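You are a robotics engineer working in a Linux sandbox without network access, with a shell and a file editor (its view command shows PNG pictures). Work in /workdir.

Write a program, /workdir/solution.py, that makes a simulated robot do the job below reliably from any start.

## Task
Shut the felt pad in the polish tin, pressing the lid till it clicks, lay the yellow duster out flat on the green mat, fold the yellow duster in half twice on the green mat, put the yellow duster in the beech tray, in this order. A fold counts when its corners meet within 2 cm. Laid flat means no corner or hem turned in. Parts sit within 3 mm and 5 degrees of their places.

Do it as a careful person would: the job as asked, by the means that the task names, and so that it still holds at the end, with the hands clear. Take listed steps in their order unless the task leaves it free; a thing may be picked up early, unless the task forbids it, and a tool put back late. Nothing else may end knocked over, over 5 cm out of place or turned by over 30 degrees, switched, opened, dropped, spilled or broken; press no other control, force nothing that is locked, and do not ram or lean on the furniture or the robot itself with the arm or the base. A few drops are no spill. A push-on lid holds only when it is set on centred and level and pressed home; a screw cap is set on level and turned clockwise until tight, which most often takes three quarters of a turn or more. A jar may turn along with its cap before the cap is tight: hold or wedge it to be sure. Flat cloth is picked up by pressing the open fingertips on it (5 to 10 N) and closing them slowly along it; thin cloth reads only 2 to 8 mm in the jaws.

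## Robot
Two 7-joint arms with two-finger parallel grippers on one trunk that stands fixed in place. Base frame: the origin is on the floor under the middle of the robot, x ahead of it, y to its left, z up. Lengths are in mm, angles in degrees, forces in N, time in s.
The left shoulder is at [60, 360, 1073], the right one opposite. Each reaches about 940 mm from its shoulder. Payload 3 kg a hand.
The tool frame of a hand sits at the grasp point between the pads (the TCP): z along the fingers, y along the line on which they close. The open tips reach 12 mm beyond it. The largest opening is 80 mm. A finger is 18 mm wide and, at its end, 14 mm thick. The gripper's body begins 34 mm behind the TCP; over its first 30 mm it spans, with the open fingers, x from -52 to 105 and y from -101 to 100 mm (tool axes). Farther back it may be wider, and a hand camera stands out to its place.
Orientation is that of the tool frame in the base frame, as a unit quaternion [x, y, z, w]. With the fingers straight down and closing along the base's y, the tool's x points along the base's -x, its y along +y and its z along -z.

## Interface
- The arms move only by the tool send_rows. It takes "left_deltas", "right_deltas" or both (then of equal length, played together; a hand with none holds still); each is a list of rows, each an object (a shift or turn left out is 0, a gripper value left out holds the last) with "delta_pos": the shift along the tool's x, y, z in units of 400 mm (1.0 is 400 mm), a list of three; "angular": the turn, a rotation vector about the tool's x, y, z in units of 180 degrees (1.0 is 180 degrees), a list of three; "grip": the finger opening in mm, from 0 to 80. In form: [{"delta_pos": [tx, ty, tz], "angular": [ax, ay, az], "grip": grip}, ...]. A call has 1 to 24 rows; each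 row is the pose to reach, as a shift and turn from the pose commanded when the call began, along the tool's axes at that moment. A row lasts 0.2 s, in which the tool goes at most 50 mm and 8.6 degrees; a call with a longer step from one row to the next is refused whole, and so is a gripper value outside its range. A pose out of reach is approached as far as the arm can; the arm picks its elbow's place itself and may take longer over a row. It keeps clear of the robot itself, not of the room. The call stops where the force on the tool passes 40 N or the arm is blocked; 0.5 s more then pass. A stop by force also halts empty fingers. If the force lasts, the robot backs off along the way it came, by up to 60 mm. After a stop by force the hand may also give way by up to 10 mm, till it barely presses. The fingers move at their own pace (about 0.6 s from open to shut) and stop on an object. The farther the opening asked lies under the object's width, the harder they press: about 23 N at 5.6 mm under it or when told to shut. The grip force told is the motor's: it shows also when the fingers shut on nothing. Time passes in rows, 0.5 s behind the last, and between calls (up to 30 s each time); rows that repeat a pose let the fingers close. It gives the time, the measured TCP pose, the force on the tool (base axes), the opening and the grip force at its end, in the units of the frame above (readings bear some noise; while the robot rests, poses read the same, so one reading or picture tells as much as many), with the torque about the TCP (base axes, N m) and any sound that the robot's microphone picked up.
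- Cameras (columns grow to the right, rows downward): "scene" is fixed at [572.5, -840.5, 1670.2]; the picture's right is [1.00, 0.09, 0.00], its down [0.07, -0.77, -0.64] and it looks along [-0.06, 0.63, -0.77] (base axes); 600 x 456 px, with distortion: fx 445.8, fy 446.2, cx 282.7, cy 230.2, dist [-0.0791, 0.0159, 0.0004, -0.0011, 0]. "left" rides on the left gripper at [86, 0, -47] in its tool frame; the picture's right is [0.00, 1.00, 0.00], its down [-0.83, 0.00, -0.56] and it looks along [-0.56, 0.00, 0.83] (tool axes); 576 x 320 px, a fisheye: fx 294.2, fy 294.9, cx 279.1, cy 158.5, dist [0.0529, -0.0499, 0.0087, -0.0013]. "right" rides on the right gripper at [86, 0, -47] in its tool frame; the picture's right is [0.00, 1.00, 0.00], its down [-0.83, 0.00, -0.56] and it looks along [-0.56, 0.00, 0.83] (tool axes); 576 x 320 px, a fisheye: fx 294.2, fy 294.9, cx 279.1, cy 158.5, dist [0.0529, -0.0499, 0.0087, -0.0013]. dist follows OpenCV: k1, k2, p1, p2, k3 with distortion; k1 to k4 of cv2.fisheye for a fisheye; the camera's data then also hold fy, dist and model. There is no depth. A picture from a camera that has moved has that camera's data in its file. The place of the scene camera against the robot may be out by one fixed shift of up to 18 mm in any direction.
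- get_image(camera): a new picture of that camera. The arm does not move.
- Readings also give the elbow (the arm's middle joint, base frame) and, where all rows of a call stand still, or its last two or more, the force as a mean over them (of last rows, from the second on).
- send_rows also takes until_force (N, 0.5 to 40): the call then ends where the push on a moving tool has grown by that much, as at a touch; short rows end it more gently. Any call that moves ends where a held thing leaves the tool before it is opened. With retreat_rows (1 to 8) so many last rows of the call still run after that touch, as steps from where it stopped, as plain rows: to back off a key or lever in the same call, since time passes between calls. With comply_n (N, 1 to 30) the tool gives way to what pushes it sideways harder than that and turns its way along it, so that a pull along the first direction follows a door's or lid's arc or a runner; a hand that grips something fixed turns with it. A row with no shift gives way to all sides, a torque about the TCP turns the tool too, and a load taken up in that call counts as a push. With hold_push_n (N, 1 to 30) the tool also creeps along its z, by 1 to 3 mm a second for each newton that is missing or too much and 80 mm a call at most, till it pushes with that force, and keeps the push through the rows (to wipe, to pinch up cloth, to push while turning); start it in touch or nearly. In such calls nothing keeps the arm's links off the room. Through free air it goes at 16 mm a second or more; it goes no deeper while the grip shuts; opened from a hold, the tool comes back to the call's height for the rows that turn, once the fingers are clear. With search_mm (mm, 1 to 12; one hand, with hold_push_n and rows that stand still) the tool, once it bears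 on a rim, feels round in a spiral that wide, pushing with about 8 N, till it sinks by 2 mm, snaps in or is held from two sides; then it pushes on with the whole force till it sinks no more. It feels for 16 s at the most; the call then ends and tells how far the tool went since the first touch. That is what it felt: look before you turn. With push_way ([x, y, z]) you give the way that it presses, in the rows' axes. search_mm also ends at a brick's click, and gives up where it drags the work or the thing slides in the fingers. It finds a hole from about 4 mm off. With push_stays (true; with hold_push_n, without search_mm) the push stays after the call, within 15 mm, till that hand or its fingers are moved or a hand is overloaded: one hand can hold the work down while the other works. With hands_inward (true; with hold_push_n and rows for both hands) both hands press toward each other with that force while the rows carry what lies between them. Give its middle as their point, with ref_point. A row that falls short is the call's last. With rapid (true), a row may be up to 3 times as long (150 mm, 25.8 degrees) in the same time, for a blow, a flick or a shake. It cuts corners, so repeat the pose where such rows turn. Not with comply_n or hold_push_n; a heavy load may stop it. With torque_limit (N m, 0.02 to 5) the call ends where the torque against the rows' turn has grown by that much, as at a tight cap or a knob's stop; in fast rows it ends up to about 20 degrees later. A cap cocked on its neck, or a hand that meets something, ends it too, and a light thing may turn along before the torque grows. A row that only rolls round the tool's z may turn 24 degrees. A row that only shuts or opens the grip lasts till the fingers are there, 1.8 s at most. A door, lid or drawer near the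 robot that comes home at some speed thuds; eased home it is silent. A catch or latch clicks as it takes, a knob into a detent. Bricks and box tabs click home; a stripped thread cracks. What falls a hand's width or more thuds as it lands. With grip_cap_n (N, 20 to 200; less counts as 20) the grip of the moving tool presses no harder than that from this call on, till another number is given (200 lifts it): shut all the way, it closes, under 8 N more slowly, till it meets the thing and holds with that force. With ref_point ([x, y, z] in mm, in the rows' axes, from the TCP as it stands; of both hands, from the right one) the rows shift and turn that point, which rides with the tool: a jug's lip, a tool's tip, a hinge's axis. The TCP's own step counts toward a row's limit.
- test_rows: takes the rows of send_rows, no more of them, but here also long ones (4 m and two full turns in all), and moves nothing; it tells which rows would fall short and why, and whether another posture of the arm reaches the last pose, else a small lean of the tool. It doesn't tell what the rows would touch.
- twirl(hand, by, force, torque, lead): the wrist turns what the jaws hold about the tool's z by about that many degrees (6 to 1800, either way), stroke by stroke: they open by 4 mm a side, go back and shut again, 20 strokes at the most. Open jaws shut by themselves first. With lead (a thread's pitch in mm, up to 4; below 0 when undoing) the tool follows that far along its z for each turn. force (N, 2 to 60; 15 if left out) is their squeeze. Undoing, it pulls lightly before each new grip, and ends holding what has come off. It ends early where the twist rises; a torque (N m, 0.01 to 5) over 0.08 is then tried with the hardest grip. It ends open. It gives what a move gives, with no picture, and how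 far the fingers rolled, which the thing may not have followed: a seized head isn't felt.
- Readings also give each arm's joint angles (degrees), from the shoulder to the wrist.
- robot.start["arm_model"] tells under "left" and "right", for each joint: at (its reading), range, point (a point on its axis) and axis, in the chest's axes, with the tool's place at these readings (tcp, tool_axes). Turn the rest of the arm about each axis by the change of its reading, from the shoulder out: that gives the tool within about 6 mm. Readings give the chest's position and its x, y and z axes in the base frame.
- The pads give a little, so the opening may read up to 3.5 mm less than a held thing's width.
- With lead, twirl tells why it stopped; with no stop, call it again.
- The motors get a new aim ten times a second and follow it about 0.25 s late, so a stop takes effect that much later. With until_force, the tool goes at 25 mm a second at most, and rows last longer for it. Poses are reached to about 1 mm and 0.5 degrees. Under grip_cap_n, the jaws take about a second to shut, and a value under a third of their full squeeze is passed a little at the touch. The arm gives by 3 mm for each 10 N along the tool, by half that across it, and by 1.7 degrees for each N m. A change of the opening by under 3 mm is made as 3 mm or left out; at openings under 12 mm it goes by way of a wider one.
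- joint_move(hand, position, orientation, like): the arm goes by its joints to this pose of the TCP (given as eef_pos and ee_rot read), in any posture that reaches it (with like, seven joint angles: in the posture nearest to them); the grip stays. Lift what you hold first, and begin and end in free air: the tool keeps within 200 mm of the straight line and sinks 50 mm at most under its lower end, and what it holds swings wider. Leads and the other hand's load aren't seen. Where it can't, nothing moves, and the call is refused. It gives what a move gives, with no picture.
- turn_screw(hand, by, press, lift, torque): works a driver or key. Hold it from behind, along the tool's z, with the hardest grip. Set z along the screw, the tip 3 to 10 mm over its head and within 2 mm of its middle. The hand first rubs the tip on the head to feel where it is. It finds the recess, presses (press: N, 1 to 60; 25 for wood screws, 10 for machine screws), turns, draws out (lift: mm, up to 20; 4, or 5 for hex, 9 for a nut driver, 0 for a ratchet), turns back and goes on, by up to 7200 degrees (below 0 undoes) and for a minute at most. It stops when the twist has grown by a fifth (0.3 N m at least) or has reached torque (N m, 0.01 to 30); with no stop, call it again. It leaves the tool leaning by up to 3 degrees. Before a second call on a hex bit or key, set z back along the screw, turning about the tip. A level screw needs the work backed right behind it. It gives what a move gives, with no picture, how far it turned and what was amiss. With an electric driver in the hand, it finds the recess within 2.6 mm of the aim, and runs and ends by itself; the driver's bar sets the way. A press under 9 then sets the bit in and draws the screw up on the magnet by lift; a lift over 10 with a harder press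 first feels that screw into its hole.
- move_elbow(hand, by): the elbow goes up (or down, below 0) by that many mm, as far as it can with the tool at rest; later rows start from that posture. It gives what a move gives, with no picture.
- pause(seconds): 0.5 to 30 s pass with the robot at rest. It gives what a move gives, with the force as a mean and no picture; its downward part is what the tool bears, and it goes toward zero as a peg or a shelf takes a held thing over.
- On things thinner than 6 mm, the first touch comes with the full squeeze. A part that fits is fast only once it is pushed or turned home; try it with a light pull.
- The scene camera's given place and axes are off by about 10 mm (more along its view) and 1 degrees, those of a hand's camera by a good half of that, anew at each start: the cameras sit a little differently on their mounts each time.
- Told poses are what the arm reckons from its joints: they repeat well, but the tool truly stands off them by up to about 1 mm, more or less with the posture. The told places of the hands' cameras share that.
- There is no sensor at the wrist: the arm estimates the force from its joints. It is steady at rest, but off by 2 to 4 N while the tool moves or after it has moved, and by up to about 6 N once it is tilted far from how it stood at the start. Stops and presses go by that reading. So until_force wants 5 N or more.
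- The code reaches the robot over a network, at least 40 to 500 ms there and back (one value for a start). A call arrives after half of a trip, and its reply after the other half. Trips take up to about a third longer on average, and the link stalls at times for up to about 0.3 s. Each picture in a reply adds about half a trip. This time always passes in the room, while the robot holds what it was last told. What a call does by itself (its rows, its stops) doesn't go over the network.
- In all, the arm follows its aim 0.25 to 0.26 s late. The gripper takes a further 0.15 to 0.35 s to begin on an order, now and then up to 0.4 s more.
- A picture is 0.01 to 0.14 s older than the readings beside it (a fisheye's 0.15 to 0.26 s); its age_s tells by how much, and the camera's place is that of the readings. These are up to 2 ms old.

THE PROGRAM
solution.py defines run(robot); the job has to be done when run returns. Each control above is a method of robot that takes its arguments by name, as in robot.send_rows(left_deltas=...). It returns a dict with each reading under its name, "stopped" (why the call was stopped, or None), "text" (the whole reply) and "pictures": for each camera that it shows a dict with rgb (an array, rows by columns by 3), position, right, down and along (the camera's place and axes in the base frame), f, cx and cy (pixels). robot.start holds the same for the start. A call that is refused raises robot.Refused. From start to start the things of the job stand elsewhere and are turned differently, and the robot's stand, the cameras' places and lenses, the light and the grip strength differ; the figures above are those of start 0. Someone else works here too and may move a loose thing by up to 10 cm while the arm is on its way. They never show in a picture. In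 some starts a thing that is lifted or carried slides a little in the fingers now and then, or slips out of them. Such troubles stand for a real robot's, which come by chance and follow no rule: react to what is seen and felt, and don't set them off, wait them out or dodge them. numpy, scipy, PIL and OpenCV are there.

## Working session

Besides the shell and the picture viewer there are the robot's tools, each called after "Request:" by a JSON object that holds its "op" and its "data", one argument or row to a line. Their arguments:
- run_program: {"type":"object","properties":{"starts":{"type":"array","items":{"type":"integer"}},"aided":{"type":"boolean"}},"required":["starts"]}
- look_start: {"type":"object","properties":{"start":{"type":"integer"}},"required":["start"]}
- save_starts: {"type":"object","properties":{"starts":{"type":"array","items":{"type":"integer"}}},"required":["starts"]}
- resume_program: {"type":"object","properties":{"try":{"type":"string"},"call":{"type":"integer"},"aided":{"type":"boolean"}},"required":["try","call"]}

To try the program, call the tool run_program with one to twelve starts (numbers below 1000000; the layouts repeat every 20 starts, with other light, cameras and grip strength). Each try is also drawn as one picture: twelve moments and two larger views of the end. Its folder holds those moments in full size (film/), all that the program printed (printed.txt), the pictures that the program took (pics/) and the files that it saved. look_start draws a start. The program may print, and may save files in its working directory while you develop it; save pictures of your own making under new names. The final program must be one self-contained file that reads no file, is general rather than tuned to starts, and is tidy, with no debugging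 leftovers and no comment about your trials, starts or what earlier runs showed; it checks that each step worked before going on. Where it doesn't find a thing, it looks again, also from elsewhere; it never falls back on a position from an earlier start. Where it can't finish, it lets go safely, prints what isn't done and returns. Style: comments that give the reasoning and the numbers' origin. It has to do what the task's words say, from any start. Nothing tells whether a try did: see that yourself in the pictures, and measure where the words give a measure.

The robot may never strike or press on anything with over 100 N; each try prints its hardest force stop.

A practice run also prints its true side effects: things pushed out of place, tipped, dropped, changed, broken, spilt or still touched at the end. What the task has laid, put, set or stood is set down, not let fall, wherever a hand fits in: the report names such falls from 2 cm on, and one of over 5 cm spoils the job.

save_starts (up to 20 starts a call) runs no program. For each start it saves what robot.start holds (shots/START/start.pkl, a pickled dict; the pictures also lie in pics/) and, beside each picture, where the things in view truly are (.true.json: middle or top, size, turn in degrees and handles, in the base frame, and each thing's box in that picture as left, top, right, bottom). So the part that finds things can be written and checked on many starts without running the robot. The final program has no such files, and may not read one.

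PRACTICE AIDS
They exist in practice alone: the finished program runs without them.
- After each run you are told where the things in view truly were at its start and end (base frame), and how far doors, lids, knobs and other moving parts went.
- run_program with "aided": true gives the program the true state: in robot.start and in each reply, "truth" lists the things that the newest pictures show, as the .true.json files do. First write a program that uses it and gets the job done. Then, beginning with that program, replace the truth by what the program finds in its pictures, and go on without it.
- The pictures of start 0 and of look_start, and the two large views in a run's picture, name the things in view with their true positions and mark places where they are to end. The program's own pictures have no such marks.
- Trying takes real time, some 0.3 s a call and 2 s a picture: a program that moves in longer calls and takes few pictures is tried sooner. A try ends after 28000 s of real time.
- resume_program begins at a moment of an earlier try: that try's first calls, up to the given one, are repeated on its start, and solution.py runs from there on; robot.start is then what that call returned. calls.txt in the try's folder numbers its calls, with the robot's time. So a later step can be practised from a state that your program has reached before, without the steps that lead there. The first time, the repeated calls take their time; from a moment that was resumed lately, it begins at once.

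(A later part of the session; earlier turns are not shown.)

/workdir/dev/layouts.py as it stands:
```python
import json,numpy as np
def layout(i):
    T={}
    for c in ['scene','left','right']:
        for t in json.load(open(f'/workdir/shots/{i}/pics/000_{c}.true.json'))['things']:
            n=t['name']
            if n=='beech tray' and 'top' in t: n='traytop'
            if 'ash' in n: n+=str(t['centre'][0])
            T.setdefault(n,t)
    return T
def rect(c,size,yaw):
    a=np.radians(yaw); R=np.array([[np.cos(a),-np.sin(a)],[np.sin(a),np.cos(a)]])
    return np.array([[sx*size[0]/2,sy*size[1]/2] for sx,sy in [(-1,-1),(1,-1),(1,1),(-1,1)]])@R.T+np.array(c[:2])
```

Request:
{"op": "run_program", "data": {
  "starts": [200,201,202,203,204,205,206,207,208,209,210,211],
  "aided": true
}}

```text
start 200: the program ran to its end; ended at 470 s after 287 calls; force stops 0; side effects: none; picture: runs/043_start200/film.png
truly, at the start (base frame, mm): polish tin middle [829.0, -361.0, 760.0], turned -110.0 degrees; felt pad middle [713.0, -320.0, 749.0], turned -162.0 degrees; red tin lid middle [707.0, -504.0, 748.0], turned 170.0 degrees; yellow duster middle [519.0, 266.0, 761.0], its own corners [[399.0, 205.0, 761.0], [348.0, 266.0, 761.0], [641.0, 329.0, 749.0], [691.0, 262.0, 761.0]], 37% lying open; green mat top [538.0, -50.0, 740.0], turned -90.0 degrees; beech tray top [441.0, -396.0, 746.0], turned -89.0 degrees; beech tray middle [441.0, -396.0, 753.0], turned -89.0 degrees; polished walnut board middle [527.0, 191.0, 750.0], turned -87.0 degrees; raised ash panel middle [563.0, 435.0, 808.0], turned -90.0 degrees; raised ash panel middle [633.0, 435.0, 808.0], turned -90.0 degrees
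truly, at the end (base frame, mm): polish tin middle [833.0, -361.0, 760.0], turned -110.0 degrees; red tin lid middle [833.0, -361.0, 778.0], turned 172.0 degrees; yellow duster middle [441.0, -400.0, 751.0], its own corners [[509.0, -477.0, 755.0], [510.0, -482.0, 750.0], [517.0, -470.0, 749.0], [513.0, -466.0, 747.0]], 27% lying open; green mat top [538.0, -50.0, 740.0], turned -90.0 degrees; beech tray top [441.0, -396.0, 746.0], turned -89.0 degrees; raised ash panel middle [563.0, 435.0, 808.0], turned -90.0 degrees; raised ash panel middle [633.0, 435.0, 808.0], turned -90.0 degrees; oak end rail middle [418.0, 410.0, 750.0], turned -91.0 degrees; polished walnut board middle [527.0, 191.0, 750.0], turned -87.0 degrees; oak double grooved rail middle [418.0, 480.0, 750.0], turned -88.0 degrees; oak end rail middle [418.0, 550.0, 750.0], turned -85.0 degrees; beech tray middle [441.0, -396.0, 753.0], turned -89.0 degrees
Done.

start 201: the program ran to its end; ended at 541 s after 302 calls; force stops 0; side effects: none; picture: runs/043_start201/film.png
truly, at the start (base frame, mm): polish tin middle [684.0, -245.0, 760.0], turned 18.0 degrees; felt pad middle [670.0, -433.0, 749.0], turned -178.0 degrees; red tin lid middle [686.0, -353.0, 748.0], turned 117.0 degrees; yellow duster middle [523.0, 222.0, 765.0], its own corners [[390.0, 195.0, 761.0], [358.0, 269.0, 761.0], [658.0, 252.0, 774.0], [687.0, 171.0, 761.0]], 37% lying open; green mat top [488.0, 0.0, 740.0], turned -90.0 degrees; beech tray top [422.0, -323.0, 746.0], turned -76.0 degrees; beech tray middle [422.0, -323.0, 753.0], turned -76.0 degrees; polished walnut board middle [523.0, 222.0, 750.0], turned -103.0 degrees; raised ash panel middle [583.0, 485.0, 808.0], turned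 -90.0 degrees; raised ash panel middle [513.0, 485.0, 808.0], turned -90.0 degrees
truly, at the end (base frame, mm): polish tin middle [686.0, -243.0, 760.0], turned 19.0 degrees; red tin lid middle [686.0, -243.0, 778.0], turned 118.0 degrees; yellow duster middle [426.0, -334.0, 754.0], its own corners [[501.0, -393.0, 754.0], [501.0, -401.0, 755.0], [507.0, -403.0, 748.0], [500.0, -404.0, 747.0]], 25% lying open; green mat top [488.0, 0.0, 740.0], turned -90.0 degrees; beech tray top [421.0, -324.0, 746.0], turned -77.0 degrees; polished walnut board middle [522.0, 249.0, 750.0], turned -97.0 degrees; raised ash panel middle [513.0, 485.0, 808.0], turned -90.0 degrees; raised ash panel middle [583.0, 485.0, 808.0], turned -90.0 degrees; oak end rail middle [368.0, 460.0, 750.0], turned -91.0 degrees; oak double grooved rail middle [368.0, 530.0, 750.0], turned -88.0 degrees; beech tray middle [421.0, -324.0, 753.0], turned -77.0 degrees; oak end rail middle [368.0, 600.0, 750.0], turned -85.0 degrees
Done.

start 202: the program ran to its end; ended at 489 s after 312 calls; force stops 0; side effects: none; picture: runs/043_start202/film.png
truly, at the start (base frame, mm): polish tin middle [648.0, -237.0, 760.0], turned -177.0 degrees; felt pad middle [789.0, -361.0, 749.0], turned 129.0 degrees; red tin lid middle [789.0, -214.0, 748.0], turned 75.0 degrees; yellow duster middle [517.0, 312.0, 758.0], its own corners [[400.0, 253.0, 743.0], [348.0, 319.0, 741.0], [640.0, 371.0, 746.0], [684.0, 299.0, 744.0]], 36% lying open; green mat top [538.0, 0.0, 740.0], turned -90.0 degrees; beech tray top [462.0, -288.0, 746.0], turned -80.0 degrees; polished walnut board middle [607.0, 222.0, 750.0], turned -108.0 degrees; beech tray middle [462.0, -288.0, 753.0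], turned -80.0 degrees; raised ash panel middle [563.0, 485.0, 808.0], turned -90.0 degrees; raised ash panel middle [633.0, 485.0, 808.0], turned -90.0 degrees; oak end rail middle [418.0, 460.0, 750.0], turned -91.0 degrees
truly, at the end (base frame, mm): polish tin middle [650.0, -237.0, 760.0], turned -177.0 degrees; red tin lid middle [650.0, -237.0, 778.0], turned 75.0 degrees; yellow duster middle [466.0, -290.0, 754.0], its own corners [[543.0, -350.0, 752.0], [543.0, -355.0, 751.0], [548.0, -355.0, 749.0], [538.0, -351.0, 747.0]], 25% lying open; green mat top [538.0, 0.0, 740.0], turned -90.0 degrees; beech tray top [462.0, -287.0, 746.0], turned -80.0 degrees; raised ash panel middle [563.0, 485.0, 808.0], turned -90.0 degrees; polished walnut board middle [609.0, 255.0, 750.0], turned -100.0 degrees; oak end rail middle [418.0, 460.0, 750.0], turned -91.0 degrees; raised ash panel middle [633.0, 485.0, 808.0], turned -90.0 degrees; oak double grooved rail middle [418.0, 530.0, 750.0], turned -88.0 degrees; beech tray middle [462.0, -287.0, 753.0], turned -80.0 degrees; oak end rail middle [418.0, 600.0, 750.0], turned -85.0 degrees
Done.

start 203: the program ran to its end; ended at 533 s after 318 calls; force stops 0; side effects: none; picture: runs/043_start203/film.png
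truly, at the start (base frame, mm): polish tin middle [797.0, -227.0, 760.0], turned -96.0 degrees; felt pad middle [684.0, -434.0, 749.0], turned 109.0 degrees; red tin lid middle [732.0, -544.0, 748.0], turned -136.0 degrees; yellow duster middle [570.0, 139.0, 765.0], its own corners [[476.0, 42.0, 761.0], [407.0, 86.0, 761.0], [666.0, 239.0, 774.0], [735.0, 188.0, 761.0]], 38% lying open; green mat top [538.0, -100.0, 740.0], turned -90.0 degrees; beech tray top [509.0, -421.0, 746.0], turned -93.0 degrees; polished walnut board middle [570.0, 139.0, 750.0], turned -69.0 degrees; beech tray middle [509.0, -421.0, 753.0], turned -93.0 degrees; raised ash panel middle [563.0, 385.0, 808.0], turned -90.0 degrees; oak end rail middle [418.0, 360.0, 750.0], turned -91.0 degrees; raised ash panel middle [633.0, 385.0, 808.0], turned -90.0 degrees
truly, at the end (base frame, mm): polish tin middle [801.0, -227.0, 760.0], turned -97.0 degrees; red tin lid middle [801.0, -227.0, 778.0], turned -142.0 degrees; yellow duster middle [507.0, -422.0, 752.0], its own corners [[570.0, -502.0, 751.0], [566.0, -505.0, 750.0], [574.0, -503.0, 749.0], [573.0, -498.0, 747.0]], 27% lying open; green mat top [538.0, -100.0, 740.0], turned -90.0 degrees; beech tray top [509.0, -422.0, 746.0], turned -93.0 degrees; raised ash panel middle [563.0, 385.0, 808.0], turned -90.0 degrees; raised ash panel middle [633.0, 385.0, 808.0], turned -90.0 degrees; oak end rail middle [418.0, 360.0, 750.0], turned -91.0 degrees; polished walnut board middle [568.0, 166.0, 750.0], turned -76.0 degrees; oak double grooved rail middle [418.0, 430.0, 750.0], turned -88.0 degrees; oak end rail middle [418.0, 500.0, 750.0], turned -85.0 degrees; beech tray middle [509.0, -422.0, 753.0], turned -93.0 degrees
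Done.

start 204: the program ran to its end; ended at 514 s after 310 calls; force stops 0; side effects: none; picture: runs/043_start204/film.png
truly, at the start (base frame, mm): polish tin middle [816.0, -485.0, 760.0], turned -64.0 degrees; felt pad middle [892.0, -272.0, 749.0], turned 143.0 degrees; red tin lid middle [689.0, -585.0, 748.0], turned 69.0 degrees; yellow duster middle [569.0, 218.0, 755.0], its own corners [[449.0, 163.0, 741.0], [399.0, 227.0, 741.0], [692.0, 274.0, 743.0], [737.0, 204.0, 753.0]], 38% lying open; green mat top [588.0, -100.0, 740.0], turned -90.0 degrees; beech tray top [566.0, -324.0, 746.0], turned -69.0 degrees; beech tray middle [566.0, -324.0, 753.0], turned -69.0 degrees
truly, at the end (base frame, mm): polish tin middle [818.0, -487.0, 760.0], turned -65.0 degrees; red tin lid middle [818.0, -487.0, 778.0], turned 69.0 degrees; yellow duster middle [573.0, -331.0, 754.0], its own corners [[657.0, -386.0, 755.0], [657.0, -391.0, 753.0], [661.0, -393.0, 749.0], [656.0, -388.0, 747.0]], 26% lying open; green mat top [588.0, -100.0, 740.0], turned -90.0 degrees; beech tray top [567.0, -323.0, 746.0], turned -69.0 degrees; raised ash panel middle [613.0, 385.0, 808.0], turned -90.0 degrees; oak end rail middle [468.0, 360.0, 750.0], turned -91.0 degrees; oak double grooved rail middle [468.0, 430.0, 750.0], turned -88.0 degrees; raised ash panel middle [683.0, 385.0, 808.0], turned -90.0 degrees; oak end rail middle [468.0, 500.0, 750.0], turned -85.0 degrees; beech tray middle [567.0, -323.0, 753.0], turned -69.0 degrees; polished walnut board middle [707.0, 155.0, 750.0], turned -100.0 degrees
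Done.

start 205: the program ran to its end; ended at 511 s after 302 calls; force stops 0; side effects: none; picture: runs/043_start205/film.png
truly, at the start (base frame, mm): polish tin middle [670.0, -219.0, 760.0], turned 33.0 degrees; felt pad middle [609.0, -334.0, 749.0], turned -135.0 degrees; red tin lid middle [762.0, -253.0, 748.0], turned 176.0 degrees; yellow duster middle [522.0, 335.0, 763.0], its own corners [[396.0, 284.0, 761.0], [358.0, 348.0, 741.0], [648.0, 390.0, 774.0], [693.0, 316.0, 761.0]], 37% lying open; green mat top [538.0, 50.0, 740.0], turned -90.0 degrees; beech tray top [443.0, -268.0, 746.0], turned -88.0 degrees; polished walnut board middle [587.0, 302.0, 750.0], turned -75.0 degrees; beech tray middle [443.0, -268.0, 753.0], turned -88.0 degrees; raised ash panel middle [563.0, 535.0, 808.0], turned -90.0 degrees; raised ash panel middle [633.0, 535.0, 808.0], turned -90.0 degrees
truly, at the end (base frame, mm): polish tin middle [671.0, -218.0, 760.0], turned 32.0 degrees; red tin lid middle [671.0, -218.0, 778.0], turned 180.0 degrees; yellow duster middle [449.0, -272.0, 753.0], its own corners [[521.0, -346.0, 754.0], [521.0, -351.0, 750.0], [517.0, -348.0, 749.0], [515.0, -343.0, 747.0]], 25% lying open; green mat top [538.0, 50.0, 740.0], turned -90.0 degrees; beech tray top [444.0, -270.0, 746.0], turned -88.0 degrees; polished walnut board middle [587.0, 312.0, 750.0], turned -78.0 degrees; raised ash panel middle [563.0, 535.0, 808.0], turned -90.0 degrees; oak end rail middle [418.0, 510.0, 750.0], turned -91.0 degrees; raised ash panel middle [633.0, 535.0, 808.0], turned -90.0 degrees; beech tray middle [444.0, -270.0, 753.0], turned -88.0 degrees; oak double grooved rail middle [418.0, 580.0, 750.0], turned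 -88.0 degrees; oak end rail middle [418.0, 650.0, 750.0], turned -85.0 degrees
Done.

start 206: the program ran to its end; ended at 473 s after 306 calls; force stops 0; side effects: none; picture: runs/043_start206/film.png
truly, at the start (base frame, mm): polish tin middle [787.0, -346.0, 760.0], turned 105.0 degrees; felt pad middle [702.0, -526.0, 749.0], turned -6.0 degrees; red tin lid middle [543.0, -532.0, 748.0], turned 169.0 degrees; yellow duster middle [516.0, 184.0, 765.0], its own corners [[393.0, 129.0, 761.0], [346.0, 195.0, 761.0], [642.0, 242.0, 773.0], [688.0, 169.0, 761.0]], 37% lying open; green mat top [538.0, -100.0, 740.0], turned -90.0 degrees; beech tray top [520.0, -327.0, 746.0], turned -94.0 degrees; polished walnut board middle [509.0, 154.0, 750.0], turned -97.0 degrees; raised ash panel middle [563.0, 385.0, 808.0], turned -90.0 degrees; raised ash panel middle [633.0, 385.0, 808.0], turned -90.0 degrees; oak end rail middle [418.0, 360.0, 750.0], turned -91.0 degrees; oak double grooved rail middle [418.0, 430.0, 750.0], turned -88.0 degrees
truly, at the end (base frame, mm): polish tin middle [787.0, -347.0, 760.0], turned 106.0 degrees; red tin lid middle [787.0, -347.0, 778.0], turned 175.0 degrees; yellow duster middle [522.0, -332.0, 755.0], its own corners [[578.0, -414.0, 766.0], [574.0, -417.0, 769.0], [570.0, -422.0, 760.0], [562.0, -410.0, 747.0]], 23% lying open; green mat top [538.0, -100.0, 740.0], turned -90.0 degrees; beech tray top [520.0, -327.0, 746.0], turned -94.0 degrees; raised ash panel middle [563.0, 385.0, 808.0], turned -90.0 degrees; raised ash panel middle [633.0, 385.0, 808.0], turned -90.0 degrees; oak end rail middle [418.0, 360.0, 750.0], turned -91.0 degrees; polished walnut board middle [509.0,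 154.0, 750.0], turned -97.0 degrees; oak double grooved rail middle [418.0, 430.0, 750.0], turned -88.0 degrees; oak end rail middle [418.0, 500.0, 750.0], turned -85.0 degrees; beech tray middle [520.0, -327.0, 753.0], turned -94.0 degrees
Done.

start 207: the program ran to its end; ended at 588 s after 339 calls; force stops 0; side effects: none; picture: runs/043_start207/film.png
truly, at the start (base frame, mm): polish tin middle [642.0, -272.0, 760.0], turned -67.0 degrees; felt pad middle [783.0, -171.0, 749.0], turned 77.0 degrees; red tin lid middle [829.0, -429.0, 748.0], turned -153.0 degrees; yellow duster middle [524.0, 240.0, 765.0], its own corners [[401.0, 184.0, 761.0], [354.0, 247.0, 759.0], [649.0, 301.0, 774.0], [696.0, 228.0, 761.0]], 37% lying open; green mat top [538.0, -50.0, 740.0], turned -90.0 degrees; beech tray top [449.0, -334.0, 746.0], turned -82.0 degrees; polished walnut board middle [555.0, 231.0, 750.0], turned -93.0 degrees; beech tray middle [449.0, -334.0, 753.0], turned -82.0 degrees; raised ash panel middle [563.0, 435.0, 808.0], turned -90.0 degrees; raised ash panel middle [633.0, 435.0, 808.0], turned -90.0 degrees; oak end rail middle [418.0, 410.0, 750.0], turned -91.0 degrees
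truly, at the end (base frame, mm): polish tin middle [642.0, -272.0, 760.0], turned -67.0 degrees; red tin lid middle [642.0, -272.0, 778.0], turned -147.0 degrees; yellow duster middle [456.0, -338.0, 753.0], its own corners [[526.0, -410.0, 752.0], [525.0, -413.0, 750.0], [540.0, -405.0, 749.0], [535.0, -398.0, 747.0]], 26% lying open; green mat top [538.0, -50.0, 740.0], turned -90.0 degrees; beech tray top [448.0, -335.0, 746.0], turned -82.0 degrees; raised ash panel middle [563.0, 435.0, 808.0], turned -90.0 degrees; polished walnut board middle [555.0, 231.0, 750.0], turned -93.0 degrees; raised ash panel middle [633.0, 435.0, 808.0], turned -90.0 degrees; oak end rail middle [418.0, 410.0, 750.0], turned -91.0 degrees; oak double grooved rail middle [418.0, 480.0, 750.0], turned -88.0 degrees; oak end rail middle [418.0, 550.0, 750.0], turned -85.0 degrees; beech tray middle [448.0, -335.0, 753.0], turned -82.0 degrees
Trying again: the pad is not in the jaws.
Trying again: a move was stopped (stopped in row 5 (right hand): the held thing left the tool; the commanded pose is now the measured one).
Done.

start 208: the program ran to its end; ended at 457 s after 306 calls; force stops 0; side effects: none; picture: runs/043_start208/film.png
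truly, at the start (base frame, mm): polish tin middle [658.0, -255.0, 760.0], turned 92.0 degrees; felt pad middle [835.0, -171.0, 749.0], turned -136.0 degrees; red tin lid middle [684.0, -372.0, 748.0], turned 119.0 degrees; yellow duster middle [528.0, 341.0, 765.0], its own corners [[409.0, 275.0, 761.0], [357.0, 336.0, 760.0], [648.0, 410.0, 774.0], [700.0, 341.0, 761.0]], 37% lying open; green mat top [538.0, 50.0, 740.0], turned -90.0 degrees; beech tray top [474.0, -224.0, 746.0], turned -101.0 degrees; polished walnut board middle [559.0, 340.0, 750.0], turned -97.0 degrees; beech tray middle [474.0, -224.0, 753.0], turned -101.0 degrees; raised ash panel middle [633.0, 535.0, 808.0], turned -90.0 degrees; raised ash panel middle [563.0, 535.0, 808.0], turned -90.0 degrees
truly, at the end (base frame, mm): polish tin middle [663.0, -252.0, 760.0], turned 90.0 degrees; red tin lid middle [663.0, -252.0, 778.0], turned 116.0 degrees; yellow duster middle [477.0, -231.0, 753.0], its own corners [[522.0, -318.0, 753.0], [522.0, -321.0, 751.0], [525.0, -322.0, 749.0], [523.0, -317.0, 747.0]], 26% lying open; green mat top [538.0, 50.0, 740.0], turned -90.0 degrees; beech tray top [475.0, -226.0, 746.0], turned -101.0 degrees; polished walnut board middle [559.0, 340.0, 750.0], turned -97.0 degrees; raised ash panel middle [563.0, 535.0, 808.0], turned -90.0 degrees; oak end rail middle [418.0, 510.0, 750.0], turned -91.0 degrees; raised ash panel middle [633.0, 535.0, 808.0], turned -90.0 degrees; beech tray middle [475.0, -226.0, 753.0], turned -101.0 degrees; oak double grooved rail middle [418.0, 580.0, 750.0], turned -88.0 degrees; oak end rail middle [418.0, 650.0, 750.0], turned -85.0 degrees
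Done.

start 209: the program ran to its end; ended at 508 s after 329 calls; force stops 0; side effects: none; picture: runs/043_start209/film.png
truly, at the start (base frame, mm): polish tin middle [825.0, -203.0, 760.0], turned 124.0 degrees; felt pad middle [877.0, -328.0, 749.0], turned 42.0 degrees; red tin lid middle [808.0, -505.0, 748.0], turned -78.0 degrees; yellow duster middle [567.0, 180.0, 759.0], its own corners [[451.0, 121.0, 741.0], [397.0, 184.0, 741.0], [690.0, 242.0, 772.0], [739.0, 171.0, 761.0]], 37% lying open; green mat top [588.0, -100.0, 740.0], turned -90.0 degrees; beech tray top [521.0, -360.0, 746.0], turned -72.0 degrees; raised ash panel middle [613.0, 385.0, 808.0], turned -90.0 degrees; polished walnut board middle [701.0, 149.0, 750.0], turned -95.0 degrees; raised ash panel middle [683.0, 385.0, 808.0], turned -90.0 degrees; beech tray middle [521.0, -360.0, 753.0], turned -72.0 degrees; oak end rail middle [468.0, 360.0, 750.0], turned -91.0 degrees; oak double grooved rail middle [468.0, 430.0, 750.0], turned -88.0 degrees; oak end rail middle [468.0, 500.0, 750.0], turned -85.0 degrees
truly, at the end (base frame, mm): polish tin middle [828.0, -202.0, 760.0], turned 124.0 degrees; red tin lid middle [828.0, -202.0, 778.0], turned -76.0 degrees; yellow duster middle [526.0, -368.0, 755.0], its own corners [[603.0, -427.0, 765.0], [604.0, -429.0, 763.0], [603.0, -434.0, 748.0], [606.0, -427.0, 748.0]], 23% lying open; green mat top [588.0, -100.0, 740.0], turned -90.0 degrees; beech tray top [520.0, -361.0, 746.0], turned -72.0 degrees; raised ash panel middle [613.0, 385.0, 808.0], turned -90.0 degrees; oak end rail middle [468.0, 360.0, 750.0], turned -91.0 degrees; oak double grooved rail middle [468.0, 430.0, 750.0], turned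 -88.0 degrees; raised ash panel middle [683.0, 385.0, 808.0], turned -90.0 degrees; oak end rail middle [468.0, 500.0, 750.0], turned -85.0 degrees; beech tray middle [520.0, -361.0, 753.0], turned -72.0 degrees; polished walnut board middle [701.0, 149.0, 750.0], turned -95.0 degrees
Done.

start 210: the program ran to its end; ended at 569 s after 327 calls; force stops 0; side effects: none; picture: runs/043_start210/film.png
truly, at the start (base frame, mm): polish tin middle [582.0, -373.0, 760.0], turned -51.0 degrees; felt pad middle [704.0, -296.0, 749.0], turned -123.0 degrees; red tin lid middle [756.0, -383.0, 748.0], turned 90.0 degrees; yellow duster middle [467.0, 292.0, 764.0], its own corners [[344.0, 233.0, 761.0], [296.0, 299.0, 759.0], [591.0, 354.0, 770.0], [639.0, 282.0, 761.0]], 37% lying open; green mat top [488.0, 0.0, 740.0], turned -90.0 degrees; beech tray top [407.0, -306.0, 746.0], turned -89.0 degrees; beech tray middle [407.0, -306.0, 753.0], turned -89.0 degrees; polished walnut board middle [490.0, 244.0, 750.0], turned -93.0 degrees; raised ash panel middle [583.0, 485.0, 808.0], turned -90.0 degrees; raised ash panel middle [513.0, 485.0, 808.0], turned -90.0 degrees
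truly, at the end (base frame, mm): polish tin middle [580.0, -368.0, 760.0], turned -51.0 degrees; red tin lid middle [580.0, -368.0, 778.0], turned 90.0 degrees; yellow duster middle [408.0, -322.0, 753.0], its own corners [[468.0, -404.0, 752.0], [467.0, -408.0, 750.0], [472.0, -402.0, 748.0], [470.0, -396.0, 747.0]], 26% lying open; green mat top [488.0, 0.0, 740.0], turned -90.0 degrees; beech tray top [406.0, -306.0, 746.0], turned -89.0 degrees; polished walnut board middle [490.0, 244.0, 750.0], turned -93.0 degrees; raised ash panel middle [513.0, 485.0, 808.0], turned -90.0 degrees; raised ash panel middle [583.0, 485.0, 808.0], turned -90.0 degrees; oak end rail middle [368.0, 460.0, 750.0], turned -91.0 degrees; oak double grooved rail middle [368.0, 530.0, 750.0], turned -88.0 degrees; beech tray middle [406.0, -306.0, 753.0], turned -89.0 degrees; oak end rail middle [368.0, 600.0, 750.0], turned -85.0 degrees
Done.

start 211: the program ran to its end; ended at 531 s after 285 calls; force stops 0; side effects: none; picture: runs/043_start211/film.png
truly, at the start (base frame, mm): polish tin middle [725.0, -277.0, 760.0], turned 112.0 degrees; felt pad middle [642.0, -276.0, 749.0], turned 106.0 degrees; red tin lid middle [711.0, -372.0, 748.0], turned -146.0 degrees; yellow duster middle [521.0, 235.0, 763.0], its own corners [[398.0, 184.0, 753.0], [355.0, 249.0, 741.0], [648.0, 290.0, 773.0], [692.0, 214.0, 761.0]], 37% lying open; green mat top [538.0, -50.0, 740.0], turned -90.0 degrees; beech tray top [448.0, -391.0, 746.0], turned -90.0 degrees; polished walnut board middle [598.0, 223.0, 750.0], turned -93.0 degrees; beech tray middle [448.0, -391.0, 753.0], turned -90.0 degrees; raised ash panel middle [563.0, 435.0, 808.0], turned -90.0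 degrees; raised ash panel middle [633.0, 435.0, 808.0], turned -90.0 degrees; oak end rail middle [418.0, 410.0, 750.0], turned -91.0 degrees
truly, at the end (base frame, mm): polish tin middle [730.0, -278.0, 760.0], turned 110.0 degrees; red tin lid middle [730.0, -278.0, 778.0], turned -149.0 degrees; yellow duster middle [448.0, -394.0, 753.0], its own corners [[514.0, -475.0, 750.0], [513.0, -478.0, 748.0], [520.0, -468.0, 749.0], [518.0, -463.0, 747.0]], 27% lying open; green mat top [538.0, -50.0, 740.0], turned -90.0 degrees; beech tray top [448.0, -391.0, 746.0], turned -90.0 degrees; raised ash panel middle [563.0, 435.0, 808.0], turned -90.0 degrees; raised ash panel middle [633.0, 435.0, 808.0], turned -90.0 degrees; oak end rail middle [418.0, 410.0, 750.0], turned -91.0 degrees; polished walnut board middle [598.0, 223.0, 750.0], turned -93.0 degrees; oak double grooved rail middle [418.0, 480.0, 750.0], turned -88.0 degrees; oak end rail middle [418.0, 550.0, 750.0], turned -85.0 degrees; beech tray middle [448.0, -391.0, 753.0], turned -90.0 degrees
Done.
```

```bash
cd /workdir; python dev/rep.py 043; cat dev/top.py; for s in 200 201 202 203 204 205 206 207 208 209 210 211; do ls runs/043_start$s | grep 'see_packet' | tail -1; done
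```

```text
200  p31flat[254,394,400,0.87] p32flat[273,412,421,0.94] p33flat[299,438,428,1.0] p34flat[305,436,436,1.0] p35flat[305,436,436,1.0] p36h[4,4] p37h[3,4] p38h[4,4] p39h[3,4] hook[2.7, 2.3] p42Q15 p44Q14 p45Q15 hook[4.4] p46Q16 
      Done.
201  p33flat[279,412,418,0.94] p34flat[295,419,436,1.0] p35flat[305,439,433,1.0] p36flat[305,439,433,1.0] p37h[1,6] p38h[1,6] p39h[2,5] hook[2.6, 2.6] p42Q8 p44Q8 p45Q8 hook[4.4] p46Q12 
      Done.
202  p33flat[277,411,412,0.9] p34flat[296,415,437,0.97] p35flat[305,438,432,1.0] p36flat[305,438,432,1.0] p37h[3,4] p38h[3,4] p39h[3,4] p40h[2,4] hook[2.4, 2.4] p43Q7 p45Q8 p46Q7 hook[4.2] p47Q11 
      Done.
203  p33flat[268,403,405,0.91] p34flat[291,406,436,0.96] p35flat[304,438,425,1.0] p36flat[306,436,436,1.0] p37flat[306,436,436,1.0] p38h[3,3] p39h[4,3] p40h[4,2] hook[2.8, 2.5] p43Q9 p45Q8 p46Q8 hook[4.2] p47Q9 
      Done.
204  p33flat[270,409,410,0.92] p34flat[296,417,436,1.0] p35flat[305,438,433,1.0] p36flat[305,438,433,1.0] p37h[3,4] p38h[2,4] p39h[3,4] hook[2.8, 2.4] p42Q6 p44Q7 p45Q5 hook[6.8] p46Q8 
      Done.
205  p33flat[261,397,424,0.93] p34flat[296,418,436,0.99] p35flat[306,439,433,1.0] p36flat[306,439,433,1.0] p37h[4,5] p38h[4,6] p39h[4,6] hook[2.7, 2.7] p42Q12 p44Q13 p45Q13 hook[4.2] p46Q9 
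      Done.
206  p33flat[292,416,424,0.96] p34flat[296,418,437,0.99] p35flat[306,438,433,1.0] p36flat[306,438,433,1.0] p37h[4,5] p38h[4,6] p39h[5,6] hook[2.7, 2.6] p42Q6 p44Q7 p45Q7 hook[12.8] p46Q16 
      Done.
207  p38flat[285,407,418,0.91] p39flat[296,417,436,0.98] p40flat[305,436,433,1.0] p41flat[305,436,433,1.0] p42h[14,17] p43h[13,17] p44h[13,16] hook[2.6, 2.4] p47Q16 p49Q16 p50Q16 hook[4.4] p51Q18 
      Trying again: the pad is not in the jaws. | Trying again: a move was stopped (stopped in row 5 (right hand): the held thing left the tool; the commanded pose is now the measured one). | Done.
208  p33flat[268,401,425,0.94] p34flat[296,416,437,0.99] p35flat[306,438,432,1.0] p36flat[306,438,432,1.0] p37h[4,6] p38h[4,6] p39h[4,5] hook[2.7, 2.5] p42Q6 p44Q5 p45Q6 hook[4.1] p46Q6 
      Done.
209  p33flat[276,412,407,0.92] p34flat[292,408,430,0.96] p35flat[304,441,424,1.0] p36flat[308,439,436,1.0] p37flat[308,439,436,1.0] p38h[4,5] p39h[5,4] p40h[5,5] p41h[6,6] hook[2.8, 2.6] p44Q9 p46Q8 p47Q8 hook[12.8] p48Q8 
      Done.
210  p34flat[285,415,421,0.97] p35flat[297,420,436,0.99] p36flat[307,436,436,1.0] p37flat[307,436,436,1.0] p38h[3,2] p39h[4,3] p40h[4,2] p41h[4,2] p42h[4,2] hook[2.7, 2.1] p45Q9 p47Q9 p48Q9 hook[12.3] p49Q12 
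      Done.
211  p31flat[247,391,402,0.86] p32flat[299,420,436,0.98] p33flat[305,438,429,1.0] p34flat[307,436,436,1.0] p35flat[307,436,436,1.0] p36h[4,4] p37h[4,3] p38h[4,4] hook[3.0, 2.6] p41Q14 p43Q14 p44Q13 hook[4.4] p45Q16 
      Done.
"""python dev/top.py RUN s:n ... : top views of pictures around the duster with true corners and the edge"""
exec(open('/workdir/dev/ld.py').read())
ims=[]; run=sys.argv[1]
for a in sys.argv[2:]:
    s,n=map(int,a.split(':')); pic,tr=picn(run,s,n); st=state(run,s,n); d=tr['yellow duster']; c=np.array(d['own_corners']); m=np.array(d['centre'])
    g=plane(m,200,BENCH+4,1.0); im=np.nan_to_num(pic.colour(g)); im=np.ascontiguousarray((im*(190/np.percentile(im,85))).clip(0,255))
    px=lambda p:(int(p[0]-m[0]+200),int(p[1]-m[1]+200))
    for i,p in enumerate(c): cv2.circle(im,px(p),2,((255,0,0),(0,0,255),(255,0,255),(0,0,0))[i],-1)
    cv2.line(im,px([st['edge'],m[1]-200]),px([st['edge'],m[1]+200]),(255,255,255),1)
    im=np.ascontiguousarray(im[::-1]); cv2.putText(im,a,(5,15),0,.5,(255,0,0),1); ims.append(im)
sheet(ims,4)
p46_see_packet-see_duster.pkl
p46_see_packet-see_duster.pkl
p47_see_packet-see_duster.pkl
p47_see_packet-see_duster.pkl
p46_see_packet-see_duster.pkl
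p46_see_packet-see_duster.pkl
p46_see_packet-see_duster.pkl
p51_see_packet-see_duster.pkl
p46_see_packet-see_duster.pkl
p48_see_packet-see_duster.pkl
p49_see_packet-see_duster.pkl
p45_see_packet-see_duster.pkl
```

```bash
cd /workdir; python dev/top.py 043 200:46 201:46 202:47 203:47 204:46 205:46 206:46 207:51 208:46 209:48 210:49 211:45; grep -h "hook" runs/043_start206/log.txt | tail -12 | cut -c1-230;  grep -h "put_in_tray" runs/043_start206/log.txt | tail -8 | cut -c1-230
```

```text
#234 t=342.4 take_hems/hook n=13  l [390.6, 19.7, 851.9] F[1, 1, -1] o2.7 q[-34, 37, 67, 143, -86, 23, 12] r [390.9, -89.8, 852.2] F[-1, 0, -1] o2.6 q[-48, 34, 77, 150, -77, 34, 4]   
#236 PIC p40_take_hems-hook left ([[389, 24, 857], [390, 27, 860], [594, 38, 742], [592, 32, 741]], 0.36, 860.0)
#238 PIC p41_take_hems-hook right ([[389, 24, 857], [390, 27, 860], [594, 38, 742], [592, 32, 741]], 0.36, 860.0)
#276 t=414.2 hook/fly n=9  r [423.6, -114.9, 959.4] F[2, -1, 0] o59.7 q[-79, 21, 112, 145, -27, 46, -35]   
#278 t=417.1 take_hems/hook n=4  r [372.5, -74.4, 833.4] F[1, -1, 1] o67.7 q[-36, 31, 73, 150, -93, 39, 24]   
#279 t=419.1 take_hems/hook n=7  r [297.3, -74.9, 749.7] F[0, -1, 1] o67.7 q[-19, 42, 58, 152, -111, 47, 45]   
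#280 t=419.9 take_hems/hook n=1  r [298.3, -73.9, 751.8] F[-1, -1, -1] o67.7 q[-19, 42, 59, 152, -111, 47, 45]   
#281 t=420.6 take_hems/hook n=1  r [297.5, -75.1, 750.4] F[0, -1, 0] o67.7 q[-20, 42, 58, 152, -110, 47, 45]   
#282 t=422.6 take_hems/hook n=7  r [323.8, -73.9, 750.5] F[-2, -1, -1] o67.7 q[-20, 42, 57, 149, -110, 46, 41]   
#283 t=425.2 take_hems/hook n=10  r [335.6, -74.5, 774.7] F[-1, -1, -1] o67.7 q[-24, 38, 61, 150, -106, 42, 37]   
#284 t=429.1 take_hems/hook n=14 {'grip_cap_n': 40} r [305.9, -74.8, 762.2] F[1, -2, 0] o12.8 q[-20, 39, 60, 152, -108, 45, 43]   
#285 t=432.7 take_hems/hook n=13  r [390.1, -73.5, 852.4] F[-2, -2, -2] o4.6 q[-42, 34, 76, 147, -73, 39, 5]   
#249 PIC p43_put_in_tray-see_tray right ([[592, 32, 748], [597, 34, 746], [596, 37, 742], [594, 32, 741]], 0.27, 761.0)
#286 t=438.1 put_in_tray n=24  r [459.5, -180.8, 949.7] F[0, 2, 0] o4.4   
#287 t=440.5 put_in_tray n=9  r [541.1, -339.2, 950.7] F[0, 1, -1] o4.4   
#288 t=445.8 put_in_tray n=24  r [539.1, -485.1, 771.4] F[3, 2, 6] o4.8   
#289 t=448.0 put_in_tray n=8  r [539.9, -505.4, 828.2] F[0, 0, -1] o33.7   
```

View /workdir/viz/a.png

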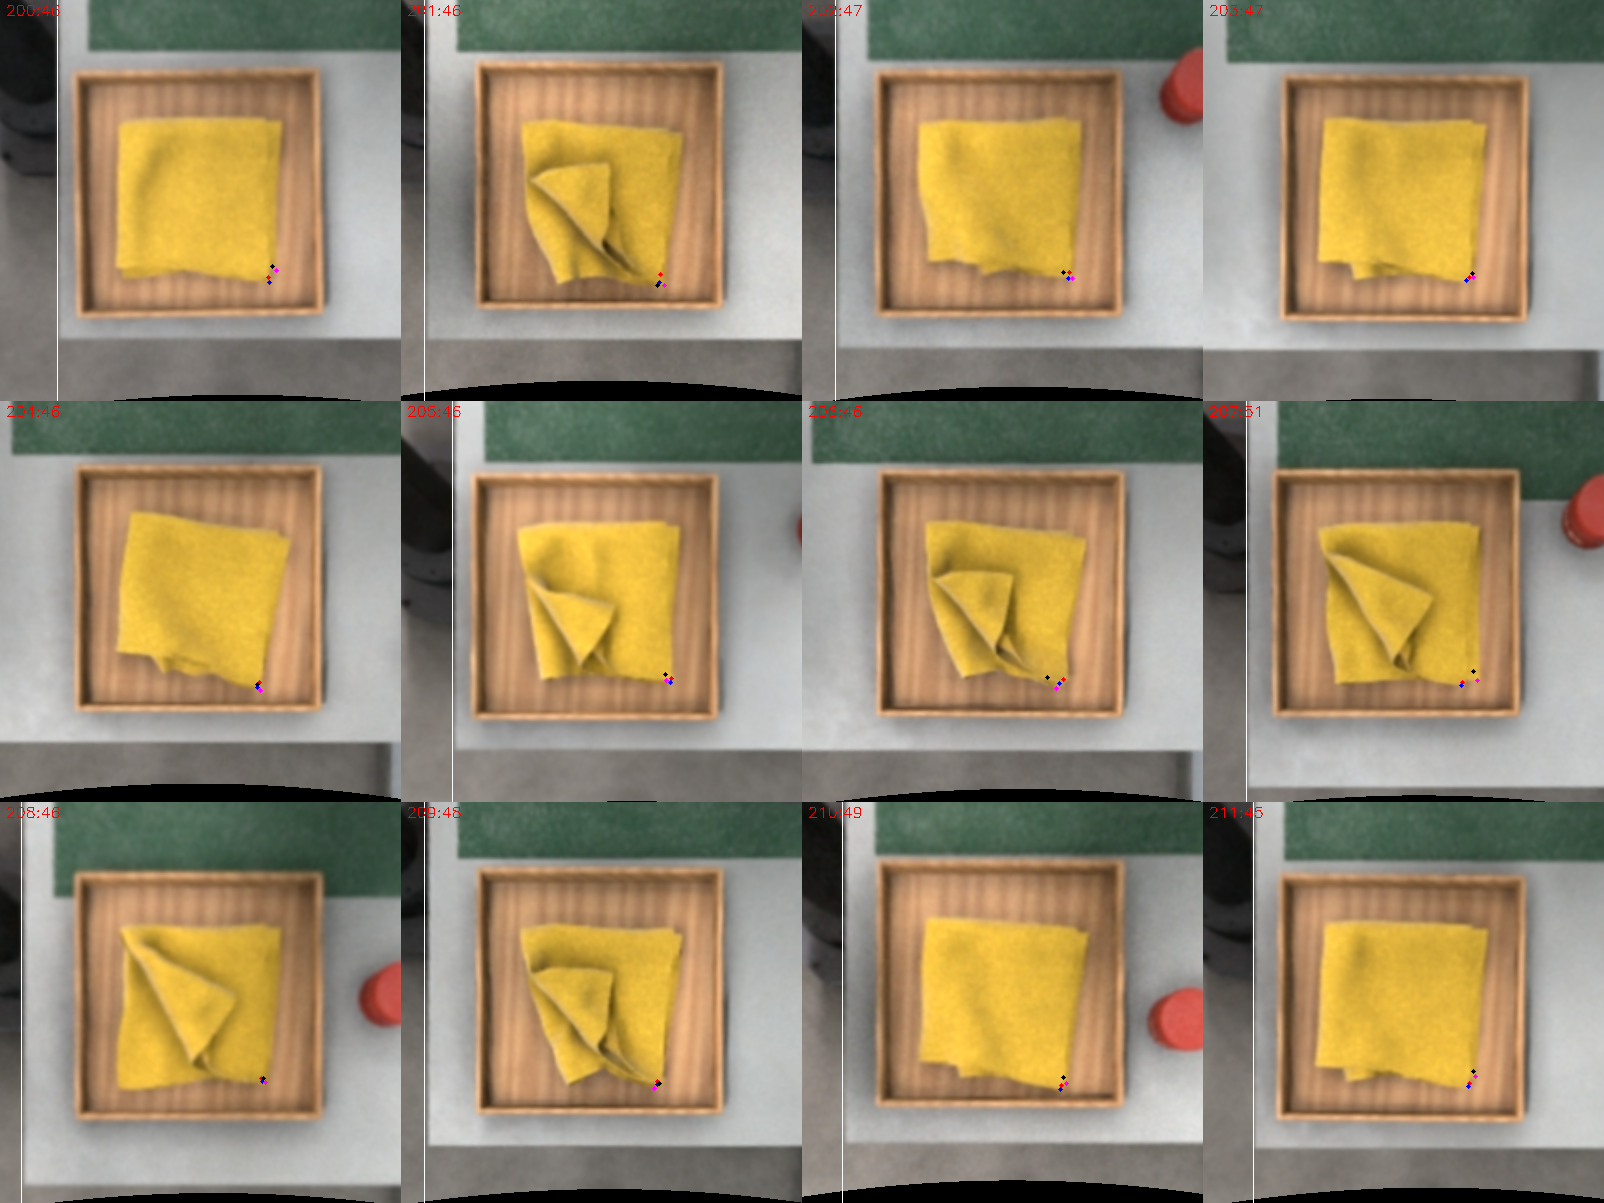

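```bash
cd /workdir; cat dev/t12.py; python dev/t12.py; cat dev/ed.py; sed -n 280,297p fin/d_job.py
```

```text
exec(open('/workdir/dev/layouts.py').read())
for i in range(20):
    T=layout(i); m=[v for k,v in T.items() if 'mat' in k][0]; b=T.get('polished walnut board')
    c=lambda t: np.int_((t.get('centre') or t.get('top'))[:2]).tolist()
    lo=rect(b['centre'],b['size'],b['yaw'])[:,1].min() if b else 0
    print(i,'mat',c(m),'board',c(b),round(b['yaw']-(-90)) if b else '', 'd',(np.array(c(b))-c(m)).tolist(),'lane',round(c(m)[1]+np.clip(lo-c(m)[1]-175,-30,15)), {k[:8]:c(v) for k,v in T.items() if any(w in k for w in('tin','pad','lid')) or k=='beech tray'})
0 mat [538, -50] board [527, 191] 3 d [-11, 241] lane -78 {'polish t': [829, -361], 'felt pad': [713, -320], 'red tin ': [707, -504], 'beech tr': [441, -396]}
1 mat [488, 0] board [523, 223] -13 d [35, 223] lane -30 {'polish t': [684, -244], 'felt pad': [670, -432], 'red tin ': [686, -353], 'beech tr': [422, -323]}
2 mat [538, 0] board [607, 222] -18 d [69, 222] lane -30 {'polish t': [648, -237], 'felt pad': [789, -361], 'red tin ': [789, -214], 'beech tr': [462, -288]}
3 mat [538, -100] board [570, 139] 21 d [32, 239] lane -130 {'polish t': [797, -227], 'felt pad': [684, -434], 'red tin ': [732, -544], 'beech tr': [509, -421]}
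4 mat [588, -100] board [705, 117] -19 d [117, 217] lane -130 {'polish t': [816, -485], 'felt pad': [892, -272], 'red tin ': [689, -585]}
5 mat [538, 50] board [587, 302] 15 d [49, 252] lane 20 {'polish t': [670, -219], 'felt pad': [609, -334], 'red tin ': [762, -253], 'beech tr': [443, -268]}
6 mat [538, -100] board [509, 154] -7 d [-29, 254] lane -127 {'polish t': [787, -346], 'felt pad': [702, -526], 'red tin ': [543, -532], 'beech tr': [520, -327]}
7 mat [538, -50] board [555, 231] -3 d [17, 281] lane -38 {'polish t': [642, -272], 'felt pad': [783, -170], 'red tin ': [829, -428]}
8 mat [538, 50] board [559, 340] -7 d [21, 290] lane 59 {'polish t': [658, -255], 'felt pad': [835, -171], 'red tin ': [684, -372], 'beech tr': [474, -224]}
9 mat [588, -100] board [701, 149] -5 d [113, 249] lane -126 {'polish t': [825, -203], 'felt pad': [877, -328], 'red tin ': [808, -505], 'beech tr': [521, -360]}
10 mat [488, 0] board [490, 244] -3 d [2, 244] lane -25 {'polish t': [582, -373], 'felt pad': [704, -296], 'red tin ': [755, -384], 'beech tr': [407, -306]}
11 mat [538, -50] board [597, 223] -3 d [59, 273] lane -46 {'polish t': [725, -276], 'felt pad': [642, -276], 'red tin ': [712, -372], 'beech tr': [448, -391]}
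12 mat [588, 0] board [594, 247] -5 d [6, 247] lane -28 {'polish t': [669, -341], 'felt pad': [711, -245], 'red tin ': [873, -263]}
13 mat [588, -50] board [553, 268] 0 d [-35, 318] lane -35 {'polish t': [580, -451], 'felt pad': [788, -269], 'red tin ': [877, -367], 'beech tr': [590, -268]}
14 mat [588, -50] board [652, 173] 17 d [64, 223] lane -80 {'polish t': [737, -305], 'felt pad': [654, -307], 'red tin ': [792, -419], 'beech tr': [493, -393]}
15 mat [488, -100] board [459, 125] 6 d [-29, 225] lane -130 {'polish t': [742, -420], 'felt pad': [679, -532], 'red tin ': [745, -298], 'beech tr': [456, -313]}
16 mat [538, 0] board [660, 306] -5 d [122, 306] lane 15 {'polish t': [648, -216], 'felt pad': [780, -264], 'red tin ': [673, -340], 'beech tr': [455, -246]}
17 mat [588, 100] board [573, 358] 15 d [-15, 258] lane 70 {'polish t': [813, -56], 'felt pad': [731, -191], 'red tin ': [673, -357], 'beech tr': [522, -141]}
18 mat [588, -50] board [618, 251] 10 d [30, 301] lane -39 {'polish t': [766, -279], 'felt pad': [866, -290], 'red tin ': [770, -467]}
19 mat [538, 50] board [586, 320] -15 d [48, 270] lane 20 {'polish t': [762, -146], 'felt pad': [617, -244], 'red tin ': [609, -365], 'beech tr': [443, -187]}
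def sub(f,a,b,n=1):
    s=open(f).read(); assert s.count(a)>=1,(f,a); assert n==0 or s.count(a)==n,(a,s.count(a)); open(f,'w').write(s.replace(a,b))
A_='/workdir/fin/a_head.py'; B='/workdir/fin/b_robot.py'; V='/workdir/fin/c_vision.py'; J='/workdir/fin/d_job.py'
    def put_pad_in_tin(self):
        self.see_tray()
        for name in ('empty tin', 'pad', 'lid'):
            self.seek(name)
        self.persist(self.try_pad, self.start_over)
        del self.places['pad']

    def try_pad(self):
        self.take('pad', self.places['tin'])
        aim = self.approach('empty tin', Grasp(TIN_HIGH + TIP, 40, 0))
        # The jaws are wider than the mouth: stop with the tips' lowest edge 2 mm over the rim, 11 mm above the wax.
        aim = aim.shifted((2 + TIP * (np.cos(np.radians(aim.pitch)) - 1) + 9 * np.sin(np.radians(aim.pitch))) * Z)
        self.bring('pad', aim)
        self.arms.move({'right': aim.shifted(16 * Z)}, within=0.8)
        bumped = self.arms.feel({'right': aim}, 8)
        centre, share = fit_rings(self.look('right'), self.places['tin'], TIN_WALL)
        if bumped and self.arms.pose('right').at[2] > aim.at[2] + 4 or share < 0.4 or length(centre - flat(aim.at)) > 4:
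            raise Unfinished('the pad does not hang in the tin')
```

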